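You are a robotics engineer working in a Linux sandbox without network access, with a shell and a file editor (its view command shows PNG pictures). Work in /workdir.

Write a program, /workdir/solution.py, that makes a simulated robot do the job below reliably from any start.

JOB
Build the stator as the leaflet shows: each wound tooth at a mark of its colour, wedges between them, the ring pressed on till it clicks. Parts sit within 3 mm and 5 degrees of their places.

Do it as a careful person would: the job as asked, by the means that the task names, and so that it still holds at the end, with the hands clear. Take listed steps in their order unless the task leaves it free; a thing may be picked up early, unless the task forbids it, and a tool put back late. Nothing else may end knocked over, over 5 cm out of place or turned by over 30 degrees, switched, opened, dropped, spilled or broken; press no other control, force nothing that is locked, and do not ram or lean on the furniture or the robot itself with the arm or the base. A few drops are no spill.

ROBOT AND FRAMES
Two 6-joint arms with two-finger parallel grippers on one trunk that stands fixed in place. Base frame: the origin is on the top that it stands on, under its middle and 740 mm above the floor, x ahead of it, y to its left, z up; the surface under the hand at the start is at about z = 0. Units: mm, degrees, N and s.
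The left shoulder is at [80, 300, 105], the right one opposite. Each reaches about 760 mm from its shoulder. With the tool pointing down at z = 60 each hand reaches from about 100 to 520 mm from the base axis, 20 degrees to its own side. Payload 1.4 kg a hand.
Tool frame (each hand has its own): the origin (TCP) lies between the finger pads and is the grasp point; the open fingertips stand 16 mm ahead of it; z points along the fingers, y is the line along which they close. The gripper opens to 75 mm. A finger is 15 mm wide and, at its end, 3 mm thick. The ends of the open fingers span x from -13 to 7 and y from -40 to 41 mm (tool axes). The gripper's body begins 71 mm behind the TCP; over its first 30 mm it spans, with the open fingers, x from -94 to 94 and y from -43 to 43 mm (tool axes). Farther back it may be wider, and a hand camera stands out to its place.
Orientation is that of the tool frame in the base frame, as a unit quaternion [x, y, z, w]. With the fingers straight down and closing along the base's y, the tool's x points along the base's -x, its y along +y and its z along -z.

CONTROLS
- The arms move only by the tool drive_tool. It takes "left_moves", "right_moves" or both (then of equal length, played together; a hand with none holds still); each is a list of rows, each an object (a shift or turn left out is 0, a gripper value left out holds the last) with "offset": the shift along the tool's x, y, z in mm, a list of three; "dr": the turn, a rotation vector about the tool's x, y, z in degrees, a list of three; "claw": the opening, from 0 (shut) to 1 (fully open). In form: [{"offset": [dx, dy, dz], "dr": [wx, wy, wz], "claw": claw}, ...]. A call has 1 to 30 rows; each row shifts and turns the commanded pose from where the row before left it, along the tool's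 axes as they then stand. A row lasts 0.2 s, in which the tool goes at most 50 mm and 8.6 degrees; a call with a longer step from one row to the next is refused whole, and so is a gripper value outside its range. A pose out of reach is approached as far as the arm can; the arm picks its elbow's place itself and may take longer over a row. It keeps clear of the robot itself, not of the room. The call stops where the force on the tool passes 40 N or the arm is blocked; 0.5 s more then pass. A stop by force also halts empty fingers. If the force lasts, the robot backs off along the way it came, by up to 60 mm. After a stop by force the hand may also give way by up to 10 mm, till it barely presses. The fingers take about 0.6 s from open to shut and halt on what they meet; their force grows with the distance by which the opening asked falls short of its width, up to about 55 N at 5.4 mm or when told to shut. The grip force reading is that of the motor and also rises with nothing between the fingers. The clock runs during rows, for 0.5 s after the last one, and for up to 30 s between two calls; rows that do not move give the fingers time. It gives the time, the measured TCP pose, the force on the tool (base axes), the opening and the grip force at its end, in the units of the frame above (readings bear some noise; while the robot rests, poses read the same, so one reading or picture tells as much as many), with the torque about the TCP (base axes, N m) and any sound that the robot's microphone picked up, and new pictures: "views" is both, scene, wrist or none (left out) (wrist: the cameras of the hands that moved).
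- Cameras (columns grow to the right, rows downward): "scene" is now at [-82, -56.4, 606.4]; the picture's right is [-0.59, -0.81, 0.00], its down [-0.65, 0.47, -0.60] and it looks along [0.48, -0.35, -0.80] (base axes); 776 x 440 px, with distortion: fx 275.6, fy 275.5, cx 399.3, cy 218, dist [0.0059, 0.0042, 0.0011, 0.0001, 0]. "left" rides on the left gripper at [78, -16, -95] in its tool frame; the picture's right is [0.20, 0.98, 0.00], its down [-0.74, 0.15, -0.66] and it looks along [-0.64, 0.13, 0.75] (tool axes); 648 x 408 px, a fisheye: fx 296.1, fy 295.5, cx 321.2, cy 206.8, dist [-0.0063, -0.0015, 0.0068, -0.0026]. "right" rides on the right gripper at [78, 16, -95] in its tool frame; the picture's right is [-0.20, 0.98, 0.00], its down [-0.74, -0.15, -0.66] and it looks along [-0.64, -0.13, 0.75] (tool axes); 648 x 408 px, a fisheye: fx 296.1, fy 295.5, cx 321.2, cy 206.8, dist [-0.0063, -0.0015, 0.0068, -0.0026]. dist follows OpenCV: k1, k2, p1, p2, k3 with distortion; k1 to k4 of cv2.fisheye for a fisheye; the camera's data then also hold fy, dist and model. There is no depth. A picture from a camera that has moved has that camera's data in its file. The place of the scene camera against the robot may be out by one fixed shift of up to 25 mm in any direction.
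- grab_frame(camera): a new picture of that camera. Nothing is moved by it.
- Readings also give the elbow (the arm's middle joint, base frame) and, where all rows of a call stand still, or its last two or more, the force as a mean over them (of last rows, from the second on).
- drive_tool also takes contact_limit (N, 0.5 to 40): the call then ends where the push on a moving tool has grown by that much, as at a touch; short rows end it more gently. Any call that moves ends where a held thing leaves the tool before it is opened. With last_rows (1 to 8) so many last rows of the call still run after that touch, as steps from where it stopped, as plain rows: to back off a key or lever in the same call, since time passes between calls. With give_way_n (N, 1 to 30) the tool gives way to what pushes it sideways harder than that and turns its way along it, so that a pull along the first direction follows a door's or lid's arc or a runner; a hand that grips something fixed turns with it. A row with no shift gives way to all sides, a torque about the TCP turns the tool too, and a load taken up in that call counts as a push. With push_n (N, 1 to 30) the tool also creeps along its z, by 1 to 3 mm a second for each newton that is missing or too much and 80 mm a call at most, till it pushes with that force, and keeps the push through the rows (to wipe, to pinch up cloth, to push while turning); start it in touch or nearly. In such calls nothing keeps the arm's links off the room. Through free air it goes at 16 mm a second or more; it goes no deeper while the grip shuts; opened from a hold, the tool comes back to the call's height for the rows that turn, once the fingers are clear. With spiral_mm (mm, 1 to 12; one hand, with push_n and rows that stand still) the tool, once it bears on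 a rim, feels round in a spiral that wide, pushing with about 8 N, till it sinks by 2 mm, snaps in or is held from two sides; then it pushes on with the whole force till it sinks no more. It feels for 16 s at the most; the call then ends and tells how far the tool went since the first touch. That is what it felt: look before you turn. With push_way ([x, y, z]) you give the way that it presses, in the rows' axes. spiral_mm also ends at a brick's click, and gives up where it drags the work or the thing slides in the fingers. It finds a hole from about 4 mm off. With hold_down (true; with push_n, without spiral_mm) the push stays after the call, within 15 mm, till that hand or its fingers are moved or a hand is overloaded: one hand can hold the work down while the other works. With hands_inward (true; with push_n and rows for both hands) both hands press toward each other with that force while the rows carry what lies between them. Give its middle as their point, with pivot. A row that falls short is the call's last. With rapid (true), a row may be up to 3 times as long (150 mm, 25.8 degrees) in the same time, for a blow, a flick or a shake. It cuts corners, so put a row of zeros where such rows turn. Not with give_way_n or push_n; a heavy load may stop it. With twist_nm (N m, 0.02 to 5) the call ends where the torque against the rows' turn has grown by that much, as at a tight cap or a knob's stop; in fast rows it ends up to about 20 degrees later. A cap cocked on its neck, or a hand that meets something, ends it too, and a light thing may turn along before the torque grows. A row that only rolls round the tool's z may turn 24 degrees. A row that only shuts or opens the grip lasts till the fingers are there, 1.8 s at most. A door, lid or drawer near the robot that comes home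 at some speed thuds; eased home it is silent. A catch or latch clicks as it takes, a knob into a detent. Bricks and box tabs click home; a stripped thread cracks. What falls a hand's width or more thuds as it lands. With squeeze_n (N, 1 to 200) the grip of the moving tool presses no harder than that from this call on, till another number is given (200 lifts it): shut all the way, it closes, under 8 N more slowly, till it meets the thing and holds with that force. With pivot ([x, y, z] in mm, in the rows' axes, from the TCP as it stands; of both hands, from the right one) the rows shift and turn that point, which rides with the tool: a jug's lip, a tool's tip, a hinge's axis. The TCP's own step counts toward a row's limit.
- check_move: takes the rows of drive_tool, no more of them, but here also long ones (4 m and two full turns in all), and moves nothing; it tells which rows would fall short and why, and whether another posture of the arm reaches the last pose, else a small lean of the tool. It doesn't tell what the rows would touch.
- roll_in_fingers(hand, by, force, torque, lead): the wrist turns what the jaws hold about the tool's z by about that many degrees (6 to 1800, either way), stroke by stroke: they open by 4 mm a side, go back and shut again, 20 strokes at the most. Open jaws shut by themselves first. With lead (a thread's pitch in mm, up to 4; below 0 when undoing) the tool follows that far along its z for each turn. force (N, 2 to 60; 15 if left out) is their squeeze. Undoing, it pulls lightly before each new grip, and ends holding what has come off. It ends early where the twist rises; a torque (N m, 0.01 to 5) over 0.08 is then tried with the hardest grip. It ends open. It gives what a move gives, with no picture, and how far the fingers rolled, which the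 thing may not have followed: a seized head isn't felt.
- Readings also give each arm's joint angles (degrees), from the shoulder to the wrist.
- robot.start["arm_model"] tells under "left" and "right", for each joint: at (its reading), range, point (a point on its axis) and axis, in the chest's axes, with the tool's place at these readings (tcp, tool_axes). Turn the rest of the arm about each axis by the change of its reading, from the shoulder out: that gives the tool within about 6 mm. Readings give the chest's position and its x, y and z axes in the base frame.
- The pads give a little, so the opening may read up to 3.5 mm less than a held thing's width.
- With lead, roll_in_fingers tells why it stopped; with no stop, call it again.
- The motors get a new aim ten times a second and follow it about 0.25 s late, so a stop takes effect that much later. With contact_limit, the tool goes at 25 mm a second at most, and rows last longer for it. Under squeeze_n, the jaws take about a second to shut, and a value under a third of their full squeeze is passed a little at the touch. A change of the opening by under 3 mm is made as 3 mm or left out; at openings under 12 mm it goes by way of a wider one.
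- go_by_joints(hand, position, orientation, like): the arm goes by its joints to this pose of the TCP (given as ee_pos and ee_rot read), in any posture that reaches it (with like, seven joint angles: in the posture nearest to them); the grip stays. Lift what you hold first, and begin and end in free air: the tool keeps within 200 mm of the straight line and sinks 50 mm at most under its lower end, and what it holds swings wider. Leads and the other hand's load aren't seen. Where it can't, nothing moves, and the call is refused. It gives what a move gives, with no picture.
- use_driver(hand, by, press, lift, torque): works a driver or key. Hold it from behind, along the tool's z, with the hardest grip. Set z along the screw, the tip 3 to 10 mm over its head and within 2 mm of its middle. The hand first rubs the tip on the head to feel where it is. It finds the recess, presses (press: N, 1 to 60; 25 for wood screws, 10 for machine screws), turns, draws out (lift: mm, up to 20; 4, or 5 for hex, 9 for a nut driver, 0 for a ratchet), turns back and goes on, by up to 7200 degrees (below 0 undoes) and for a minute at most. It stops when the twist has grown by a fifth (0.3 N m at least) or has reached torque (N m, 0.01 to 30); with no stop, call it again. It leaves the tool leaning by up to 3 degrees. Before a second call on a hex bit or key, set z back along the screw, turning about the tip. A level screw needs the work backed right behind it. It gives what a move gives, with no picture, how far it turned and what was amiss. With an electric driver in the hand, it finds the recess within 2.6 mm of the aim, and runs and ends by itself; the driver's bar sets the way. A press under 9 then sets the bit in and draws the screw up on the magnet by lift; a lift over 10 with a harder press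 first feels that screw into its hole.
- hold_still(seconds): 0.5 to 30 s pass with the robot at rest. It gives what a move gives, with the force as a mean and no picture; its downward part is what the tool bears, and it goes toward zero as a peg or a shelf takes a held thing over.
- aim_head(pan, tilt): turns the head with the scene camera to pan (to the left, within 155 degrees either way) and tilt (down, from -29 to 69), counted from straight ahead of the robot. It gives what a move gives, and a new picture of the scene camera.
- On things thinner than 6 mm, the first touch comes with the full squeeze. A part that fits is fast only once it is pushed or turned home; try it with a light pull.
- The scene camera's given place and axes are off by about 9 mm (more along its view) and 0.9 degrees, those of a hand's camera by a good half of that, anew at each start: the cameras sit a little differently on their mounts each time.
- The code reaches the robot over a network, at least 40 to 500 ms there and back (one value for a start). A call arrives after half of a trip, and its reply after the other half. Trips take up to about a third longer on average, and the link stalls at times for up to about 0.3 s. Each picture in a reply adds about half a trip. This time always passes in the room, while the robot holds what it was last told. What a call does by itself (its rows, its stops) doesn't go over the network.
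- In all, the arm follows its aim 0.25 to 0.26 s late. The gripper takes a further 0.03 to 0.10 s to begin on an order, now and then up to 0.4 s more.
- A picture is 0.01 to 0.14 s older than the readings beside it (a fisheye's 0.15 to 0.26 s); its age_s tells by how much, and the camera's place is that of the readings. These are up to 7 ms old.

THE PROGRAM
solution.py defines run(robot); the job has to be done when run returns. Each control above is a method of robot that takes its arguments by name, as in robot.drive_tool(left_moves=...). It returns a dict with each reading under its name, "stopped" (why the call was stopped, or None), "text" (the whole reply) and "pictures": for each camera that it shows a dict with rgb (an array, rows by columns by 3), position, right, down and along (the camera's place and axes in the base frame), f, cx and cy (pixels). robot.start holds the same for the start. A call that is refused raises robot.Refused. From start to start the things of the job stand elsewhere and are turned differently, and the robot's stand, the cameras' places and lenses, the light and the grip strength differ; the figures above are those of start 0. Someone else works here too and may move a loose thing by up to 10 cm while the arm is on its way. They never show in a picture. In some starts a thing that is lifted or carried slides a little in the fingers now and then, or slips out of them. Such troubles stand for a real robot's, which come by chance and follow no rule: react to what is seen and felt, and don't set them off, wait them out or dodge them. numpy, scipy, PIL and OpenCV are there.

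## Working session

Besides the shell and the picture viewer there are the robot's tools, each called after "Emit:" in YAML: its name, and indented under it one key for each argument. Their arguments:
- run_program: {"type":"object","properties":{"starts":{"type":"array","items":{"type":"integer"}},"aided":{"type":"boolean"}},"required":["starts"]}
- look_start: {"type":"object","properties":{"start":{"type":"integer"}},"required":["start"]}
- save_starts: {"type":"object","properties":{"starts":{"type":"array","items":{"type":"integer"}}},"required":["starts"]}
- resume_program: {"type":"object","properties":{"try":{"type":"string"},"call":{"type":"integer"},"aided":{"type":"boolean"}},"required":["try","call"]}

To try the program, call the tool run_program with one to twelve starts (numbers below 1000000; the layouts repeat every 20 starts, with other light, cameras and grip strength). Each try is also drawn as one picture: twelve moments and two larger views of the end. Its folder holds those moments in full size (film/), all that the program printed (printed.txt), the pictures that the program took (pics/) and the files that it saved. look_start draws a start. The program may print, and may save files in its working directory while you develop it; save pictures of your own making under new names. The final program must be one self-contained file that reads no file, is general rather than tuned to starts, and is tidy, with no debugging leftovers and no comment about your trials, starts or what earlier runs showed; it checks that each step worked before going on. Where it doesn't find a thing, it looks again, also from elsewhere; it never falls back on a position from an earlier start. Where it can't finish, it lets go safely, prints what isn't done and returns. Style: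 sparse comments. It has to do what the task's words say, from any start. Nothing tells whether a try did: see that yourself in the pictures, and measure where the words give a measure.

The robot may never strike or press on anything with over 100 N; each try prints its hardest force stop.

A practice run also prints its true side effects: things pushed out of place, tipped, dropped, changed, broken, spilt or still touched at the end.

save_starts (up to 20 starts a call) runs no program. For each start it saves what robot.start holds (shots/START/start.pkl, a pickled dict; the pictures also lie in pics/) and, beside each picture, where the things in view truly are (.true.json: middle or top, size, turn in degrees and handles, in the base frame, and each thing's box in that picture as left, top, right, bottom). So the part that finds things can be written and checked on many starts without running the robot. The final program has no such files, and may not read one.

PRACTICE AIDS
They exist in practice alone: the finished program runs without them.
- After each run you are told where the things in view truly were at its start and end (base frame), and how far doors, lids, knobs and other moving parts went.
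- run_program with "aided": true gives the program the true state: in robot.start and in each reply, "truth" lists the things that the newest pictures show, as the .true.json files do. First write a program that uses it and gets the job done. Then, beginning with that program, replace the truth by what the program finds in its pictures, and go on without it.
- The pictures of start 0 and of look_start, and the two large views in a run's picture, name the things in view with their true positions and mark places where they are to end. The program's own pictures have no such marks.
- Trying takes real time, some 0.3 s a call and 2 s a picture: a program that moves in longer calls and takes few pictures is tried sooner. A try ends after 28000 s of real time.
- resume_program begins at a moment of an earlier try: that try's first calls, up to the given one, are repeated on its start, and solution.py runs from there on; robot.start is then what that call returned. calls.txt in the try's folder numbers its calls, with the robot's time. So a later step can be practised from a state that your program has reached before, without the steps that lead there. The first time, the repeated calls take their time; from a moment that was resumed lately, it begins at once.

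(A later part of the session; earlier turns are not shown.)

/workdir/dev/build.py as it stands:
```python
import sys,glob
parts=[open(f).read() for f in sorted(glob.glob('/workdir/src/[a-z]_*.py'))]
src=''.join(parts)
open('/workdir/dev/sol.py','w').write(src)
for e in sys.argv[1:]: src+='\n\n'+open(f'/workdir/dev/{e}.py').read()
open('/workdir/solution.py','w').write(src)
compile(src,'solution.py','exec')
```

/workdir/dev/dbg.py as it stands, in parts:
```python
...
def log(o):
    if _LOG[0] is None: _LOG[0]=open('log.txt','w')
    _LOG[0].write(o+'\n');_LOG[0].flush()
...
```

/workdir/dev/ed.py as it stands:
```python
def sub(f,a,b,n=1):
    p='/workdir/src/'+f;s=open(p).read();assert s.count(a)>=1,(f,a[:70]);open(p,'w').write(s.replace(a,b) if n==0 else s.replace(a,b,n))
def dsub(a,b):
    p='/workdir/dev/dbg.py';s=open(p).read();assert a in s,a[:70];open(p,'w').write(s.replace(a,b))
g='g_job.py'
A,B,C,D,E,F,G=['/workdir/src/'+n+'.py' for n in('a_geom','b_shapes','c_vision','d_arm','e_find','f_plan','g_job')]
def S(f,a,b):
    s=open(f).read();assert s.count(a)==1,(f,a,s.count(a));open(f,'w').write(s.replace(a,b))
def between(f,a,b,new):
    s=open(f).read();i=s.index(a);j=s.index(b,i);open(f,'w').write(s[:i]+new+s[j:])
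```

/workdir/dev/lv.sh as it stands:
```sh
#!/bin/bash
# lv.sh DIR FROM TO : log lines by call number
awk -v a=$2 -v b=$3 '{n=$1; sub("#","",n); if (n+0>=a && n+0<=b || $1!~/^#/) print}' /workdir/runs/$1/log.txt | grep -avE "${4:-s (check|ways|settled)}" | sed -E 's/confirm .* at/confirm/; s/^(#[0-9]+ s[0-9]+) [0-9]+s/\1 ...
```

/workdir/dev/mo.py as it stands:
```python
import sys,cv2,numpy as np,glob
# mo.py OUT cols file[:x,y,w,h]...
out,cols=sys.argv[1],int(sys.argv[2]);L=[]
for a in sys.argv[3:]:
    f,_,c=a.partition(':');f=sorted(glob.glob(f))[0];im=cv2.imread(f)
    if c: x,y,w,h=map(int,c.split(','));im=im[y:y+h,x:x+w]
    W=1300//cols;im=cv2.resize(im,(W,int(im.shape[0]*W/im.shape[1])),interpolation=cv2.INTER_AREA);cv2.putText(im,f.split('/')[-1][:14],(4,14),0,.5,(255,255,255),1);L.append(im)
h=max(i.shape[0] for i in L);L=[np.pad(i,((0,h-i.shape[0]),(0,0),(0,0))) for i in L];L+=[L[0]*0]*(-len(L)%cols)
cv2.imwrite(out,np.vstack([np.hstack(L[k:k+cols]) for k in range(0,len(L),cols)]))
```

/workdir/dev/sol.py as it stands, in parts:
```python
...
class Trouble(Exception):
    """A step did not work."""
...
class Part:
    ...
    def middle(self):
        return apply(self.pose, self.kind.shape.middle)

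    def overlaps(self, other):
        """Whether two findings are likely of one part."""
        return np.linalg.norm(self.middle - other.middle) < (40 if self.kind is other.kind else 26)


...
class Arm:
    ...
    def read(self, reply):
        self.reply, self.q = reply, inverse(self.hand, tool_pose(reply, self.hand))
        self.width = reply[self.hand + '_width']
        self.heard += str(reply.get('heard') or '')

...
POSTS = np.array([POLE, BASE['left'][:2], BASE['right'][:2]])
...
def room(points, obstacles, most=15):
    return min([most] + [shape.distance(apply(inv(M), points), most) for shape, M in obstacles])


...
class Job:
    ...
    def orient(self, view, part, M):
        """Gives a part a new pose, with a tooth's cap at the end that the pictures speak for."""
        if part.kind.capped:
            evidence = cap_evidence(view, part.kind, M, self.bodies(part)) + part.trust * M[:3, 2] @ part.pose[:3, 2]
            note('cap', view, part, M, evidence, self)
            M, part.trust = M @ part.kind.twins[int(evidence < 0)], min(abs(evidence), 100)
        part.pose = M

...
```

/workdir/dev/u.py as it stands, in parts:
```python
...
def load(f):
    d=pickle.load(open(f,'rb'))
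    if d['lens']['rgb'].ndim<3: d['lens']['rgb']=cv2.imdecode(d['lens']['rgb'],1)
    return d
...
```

View /tmp/a.png

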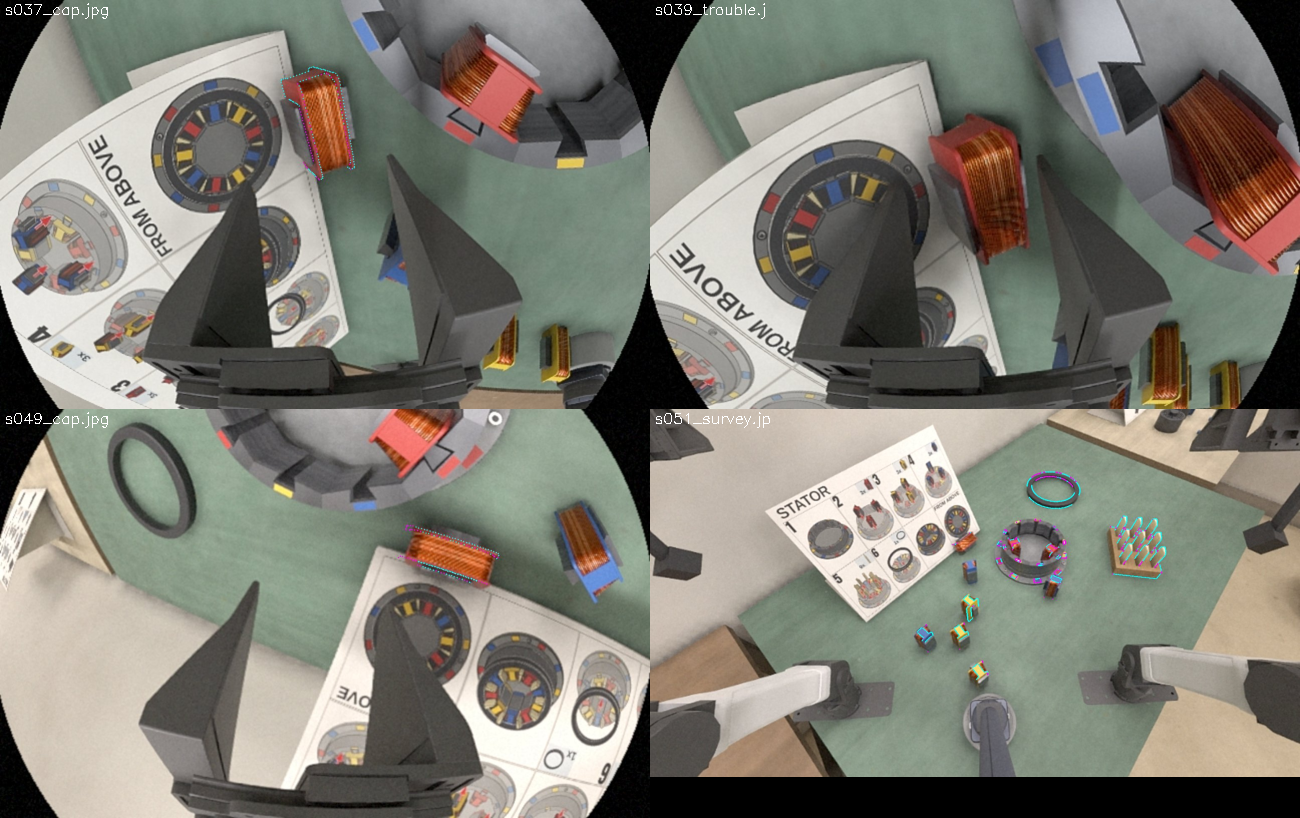

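```bash
cd /workdir && for d in 242 249 252 240 247; do grep -aE -B9 "finger has landed|not gripped" runs/055_start$d/log.txt | grep -aE "s plan|closer|settled|trouble|grip" | sed -E 's/ [0-9]+s / /' | cut -c1-130 | awk '/plan/{p=$0;next} /closer/{c=$0;next} /settled/{s=$0;next} / grip /{s=s" "$0;next} /trouble/{print p; print "   "c; print "   "s; print "   "$0}'; done; python dev/mo.py /tmp/a.png 3 runs/055_start242/s046*.jpg runs/055_start242/s112*.jpg runs/055_start249/s030*.jpg runs/055_start249/s102*.jpg runs/055_start252/s040*.jpg runs/055_start252/s047*.jpg
```

```text
#223 s44 plan red tooth [260.4 -44.4] left w38 cost 3.0 roll 41 tilt 36 -> table
   #225 s45 closer 0.59 0.93 [-3.0 -1.2 1.5 0.6]
   #227 s45 settled 0 [8.5 1.4 7.6] [5.8 -0.7 9.6]
   #228 s46 trouble a finger has landed on the red tooth @[275.7 -41.3 34.0]
#493 s110 plan yellow tooth [246.1 -76.0] left w42 cost 10.0 roll 49 tilt 40 -> table
   #495 s111 closer 0.55 0.96 [-4.6 0.5 1.1 1.0]
   #500 s111 settled 2 [0.6 -1.2 8.5] [-0.1 1.5 9.7]
   #501 s112 trouble a finger has landed on the yellow tooth @[252.9 -75.1 39.3]
#224 s28 plan red tooth [291.2 382.3] left w42 cost 10.3 roll 50 tilt 36 -> table
   #226 s29 closer 0.47 0.54 [-1.9 3.3 -3.4 1.7]
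   #229 s29 settled 1 [11.3 0.5 6.0] [3.0 -5.5 15.3]
   #230 s30 trouble a finger has landed on the red tooth @[297.0 375.5 39.6]
#755 s100 plan yellow tooth [202.2 506.4] left w38 cost 2.8 roll -76 tilt 41 -> table
   #757 s101 closer 0.60 0.99 [-1.6 -0.8 1.3 0.6]
   #758 s101 settled 0 [14.8 5.3 12.1] [0.5 -5.2 11.7]
   #759 s102 trouble a finger has landed on the yellow tooth @[218.9 500.2 35.9]
#175 s38 plan red tooth [289.0 391.9] left w35 cost 25.8 roll -7 tilt 26 -> table
   #177 s39 closer 0.45 0.85 [-0.2 1.5 -0.2 0.5]
   #178 s39 settled 0 [0.6 -4.8 9.7] [-2.8 -4.0 15.0]
   #179 s40 trouble a finger has landed on the red tooth @[276.2 386.7 43.2]
#195 s45 plan red tooth [285.6 391.7] left w42 cost 47.3 roll -14 tilt 34 -> table
   #197 s46 closer 0.51 0.89 [-0.8 1.3 0.3 0.9]
   #198 s46 settled 0 [17.1 -6.3 27.7] [3.7 1.4 23.4]
   #199 s47 trouble a finger has landed on the red tooth @[310.5 382.9 56.5]
#691 s168 plan blue tooth [438.2 17.9] left w35 cost 6.0 roll 77 tilt 41 -> table
   #693 s169 closer 0.35 0.85 [-2.2 -3.0 1.3 2.0]
   #695 s169 settled 0 [-0.8 -0.2 1.7] [-1.5 0.6 -0.5] #696 s169 grip w 27.0 off [3.5 -5.2 -0.3]
   #698 s170 trouble the blue tooth was not gripped @[439.5 21.9 35.7]
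#552 s110 plan blue tooth [420.9 492.7] left w38 cost 0.0 roll 49 tilt 1 -> seat -160
   
   #554 s110 settled 0 [-1.8 0.2 -1.4] [0.0 -0.4 0.4] #555 s110 grip w 0.0 off [-0.1 2.7 2.8]
   #557 s111 trouble the blue tooth was not gripped @[417.6 490.3 47.8]
```

View /tmp/a.png

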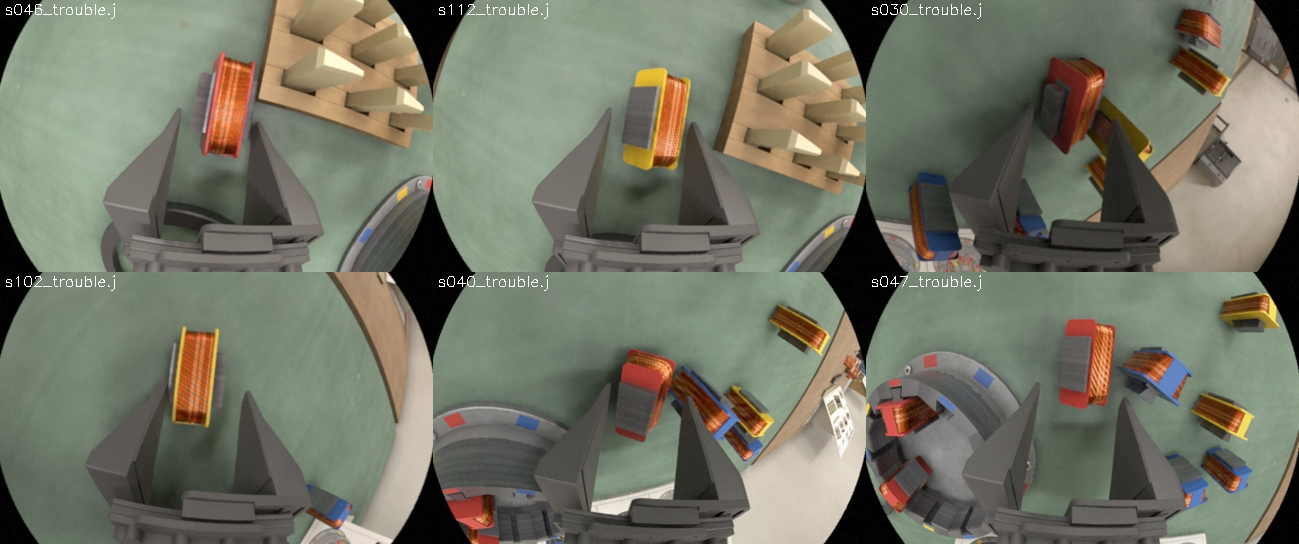

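```bash
cd /workdir/dev && python - <<'E'
from ed import *
S(G,"""        self.orient(view, part, M)
        self.loose = [other for other in self.loose if other.pocket is not None or not part.overlaps(other)] + [part]
""","""        self.loose = [other for other in self.loose if other.pocket is not None or not Part(part.kind, M).overlaps(other)] + [part]
        self.orient(view, part, M)
""")
S(G,"""            merit = (sum(room(corners + way * share, obstacles, 40) for share in (0.2, 0.5, 0.8))
                     + min(distance_matrix([(part.middle + way)[:2]], POSTS).min(), 200) + min(part.middle[0] + way[0], 120)) / 3
""","""            spot = (part.middle + way)[:2]
            merit = (sum(room(corners + way * share, obstacles, 40) for share in (0.2, 0.5, 0.8)) + min(spot[0], 120)
                     + min(distance_matrix([spot], POSTS).min(), 200) - max(np.linalg.norm(spot - arm.base[:2]), 400)) / 3
""")
E
cd .. && bash dev/lv.sh 055_start242 812 930 'settled|check|search|survey' 170 | head -40; python dev/mo.py /tmp/a.png 2 runs/055_start242/s187*.jpg runs/055_start242/s188*.jpg; python - <<'E'
import pickle,glob
f=sorted(glob.glob('/workdir/runs/055_start242/v18[78]*.pkl'))[0];d=pickle.load(open(f,'rb'));print(f,[t for t in d['truth'] if t['tilt']>20])
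E
ls runs/055_start242/state_8[12]*
```

```text
DROP 0 at [417.0 371.6 158.8]
DROP 1 at [149.2 487.3 147.3]
DROP 2 at [188.6 -115.3 162.8]
DROP 3 at [141.6 528.4 148.4]
DROP 4 at [150.3 536.4 151.1]
DROP 5 at [295.1 -76.4 167.2]
DROP 6 at [291.5 343.5 146.4]
DROP 7 at [454.0 462.2 155.1]
DROP 8 at [256.8 406.3 146.1]
#812 s185 grip w 37.6 off [-0.1 -0.2 1.5]
#814 s186 trouble the blue tooth has slipped out @[220.6 441.1 127.6]
#816 s187 trouble no way to bring a blue tooth to its place @
#817 s188 trouble no way to bring a blue tooth to its place @
#818 s189 trouble the blue tooth is out of reach @
#851 s206 trouble no way to bring a blue tooth to its place @[349.0 -343.9 298.1]
#853 s207 trouble no way to bring a blue tooth to its place @
#854 s208 trouble no way to bring a blue tooth to its place @
#855 s209 trouble the blue tooth is out of reach @
   #872 heard: thud | stopped in row 4 (left hand): the held thing left the tool; the commanded pose is now the measured one
#890 s226 trouble no way to bring a blue tooth to its place @[349.3 -345.5 295.3]
#892 s227 plan blue tooth [351.0 74.4] left w38 cost 0.0 roll -61 tilt 9 -> table
#894 s228 inspect 0.48 [354.6 72.8 12.3] yaw -12 tilt 90 up [0.2 1.0] moved 6 TRUE [352.0 72.0 17.0] 90
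#894 s229 cap 11 trust 0 facing -0.40 tilt 90 -> 90 TRUE 90
#896 s230 cap 178 trust 11 facing -0.66 tilt 90 -> 90 TRUE 90
#896 s230 plan blue tooth [350.2 73.3] left w38 cost 0.0 roll -56 tilt 11 -> table
#898 s231 inspect 0.50 [354.5 70.1 14.5] yaw -12 tilt 90 up [0.2 1.0] moved 6 TRUE [352.0 72.0 17.0] 90
#898 s232 cap 103 trust 100 facing -0.35 tilt 90 -> 90 TRUE 90
#898 s232 plan blue tooth [354.5 70.1] left w38 cost 0.0 roll -56 tilt 10 -> table
#900 s233 closer 0.51 0.94 [-0.5 0.7 1.1 1.6]
#902 s233 grip w 38.4 off [1.8 0.6 0.6]
#905 s233 stand [223.0 -120.4] 90.00 9.00
#919 s233 plan blue tooth [189.0 -121.0] left w38 cost 7.5 roll 80 tilt 35 -> table
#921 s234 inspect 0.49 [198.4 -122.1 21.2] yaw -89 tilt 87 up [0.2 1.0] moved 10 TRUE [190.0 -122.0 17.0] 90
#921 s235 cap 101 trust 100 facing 0.87 tilt 87 -> 87 TRUE 90
#922 s235 plan blue tooth [198.4 -122.1] left w38 cost 6.3 roll 81 tilt 39 -> table
#924 s236 inspect 0.50 [198.1 -123.8 22.6] yaw -89 tilt 88 up [0.2 1.0] moved 2 TRUE [190.0 -122.0 17.0] 90
#924 s237 cap 102 trust 100 facing 0.89 tilt 88 -> 88 TRUE 90
#925 s237 plan blue tooth [198.1 -123.8] left w38 cost 6.3 roll 81 tilt 39 -> table
#927 s238 closer 0.50 0.92 [-1.2 1.2 1.2 1.5]
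#930 s238 grip w 38.2 off [0.6 2.4 -0.8]
/workdir/runs/055_start242/v187_survey.pkl [{'name': 'blue wound tooth', 'centre': [256.0, 302.0, 414.0], 'size': [39.0, 38.0, 68.0], 'yaw': 167.0, 'tilt': 153, 'foot_top_z': [374.0, 455.0]}]
runs/055_start242/state_816.pkl
runs/055_start242/state_817.pkl
runs/055_start242/state_818.pkl
runs/055_start242/state_819.pkl
runs/055_start242/state_821.pkl
runs/055_start242/state_823.pkl
runs/055_start242/state_825.pkl
runs/055_start242/state_827.pkl
runs/055_start242/state_829.pkl
```

View /tmp/a.png

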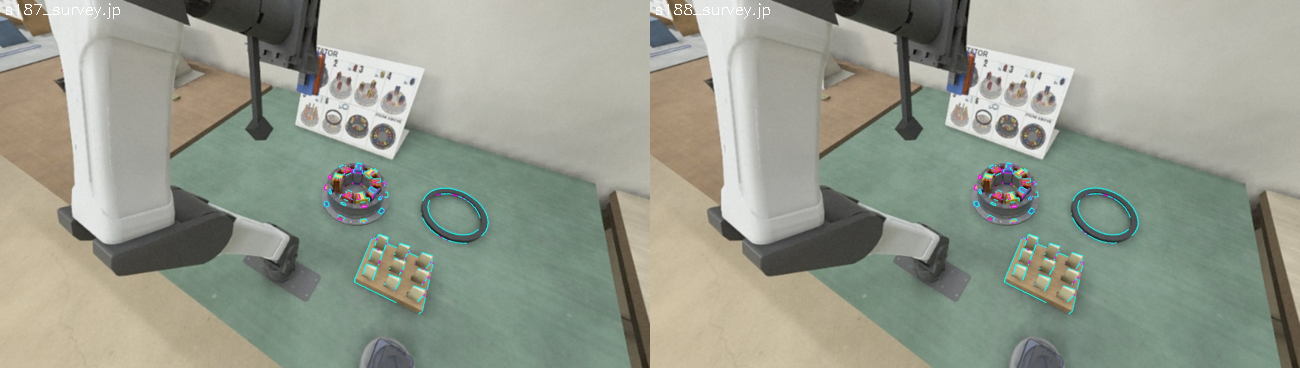

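```bash
cd /workdir && python - <<'E'
import pickle,glob
for f in sorted(glob.glob('/workdir/runs/05[0-5]*/log.txt')):
    L=open(f,errors='ignore').read().split('\n')
    for i,l in enumerate(L):
        if 'has slipped out' in l:
            n=int(l.split()[1][1:]);g=f.replace('log.txt','v%03d_trouble.pkl'%n)
            try: w=pickle.load(open(g,'rb'))['width']
            except Exception: w=None
            print(f[14:26],l.split()[5],w,'msg' if 'left the tool' in L[i-1] else '-',end=' | ')
E
cd dev && python - <<'E'
from ed import *
S(D,"""            name, self.held = self.held.kind.name, None
            raise Trouble(f'the {name} has slipped out')
""","""            name, self.span = self.held.kind.name, self.width
            if self.width < 3:
                self.held = None
            raise Trouble(f'the {name} has ' + ('turned in the fingers' if self.held else 'slipped out'))
""")
E
```

```text
050_start161 ring 0.0 msg | 050_start162 red 0.0 msg | 050_start162 yellow 0.0 msg | 050_start162 blue 0.0 msg | 050_start170 blue 0.0 msg | 051_start189 yellow 0.0 msg | 051_start190 red 0.0 msg | 051_start190 yellow 0.0 msg | 051_start190 blue 0.0 msg | 051_start192 yellow 0.0 msg | 051_start192 yellow 0.0 msg | 051_start194 blue 0.0 msg | 051_start203 blue 0.0 msg | 053_start213 red 0.0 msg | 053_start213 blue 1.3 msg | 054_start228 yellow 0.0 msg | 054_start229 red 0.0 msg | 054_start232 red 0.0 msg | 054_start232 red 2.5 msg | 054_start232 blue 0.0 msg | 055_start240 yellow 0.0 msg | 055_start240 yellow 0.0 msg | 055_start240 yellow 0.0 msg | 055_start242 yellow 0.0 msg | 055_start242 blue 26.8 - | 055_start249 red 0.0 msg | 055_start249 yellow 0.0 msg | 055_start249 blue 0.0 msg | 
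```

```bash
cd /workdir/dev && python - <<'E'
from ed import *
S(D,"""            name, self.span = self.held.kind.name, self.width
            if self.width < 3:
                self.held = None
            raise Trouble(f'the {name} has ' + ('turned in the fingers' if self.held else 'slipped out'))
""","""            name, self.span = self.held.kind.name, self.width
            if self.width > 3 and 'left the tool' not in self.reply['text']:
                raise Trouble(f'the {name} has turned in the fingers')
            self.held = None
            raise Trouble(f'the {name} has slipped out')
""")
E
cd ..
python dev/build.py dbg; cp -r src /tmp/src_056
```

```text
(no output)
```

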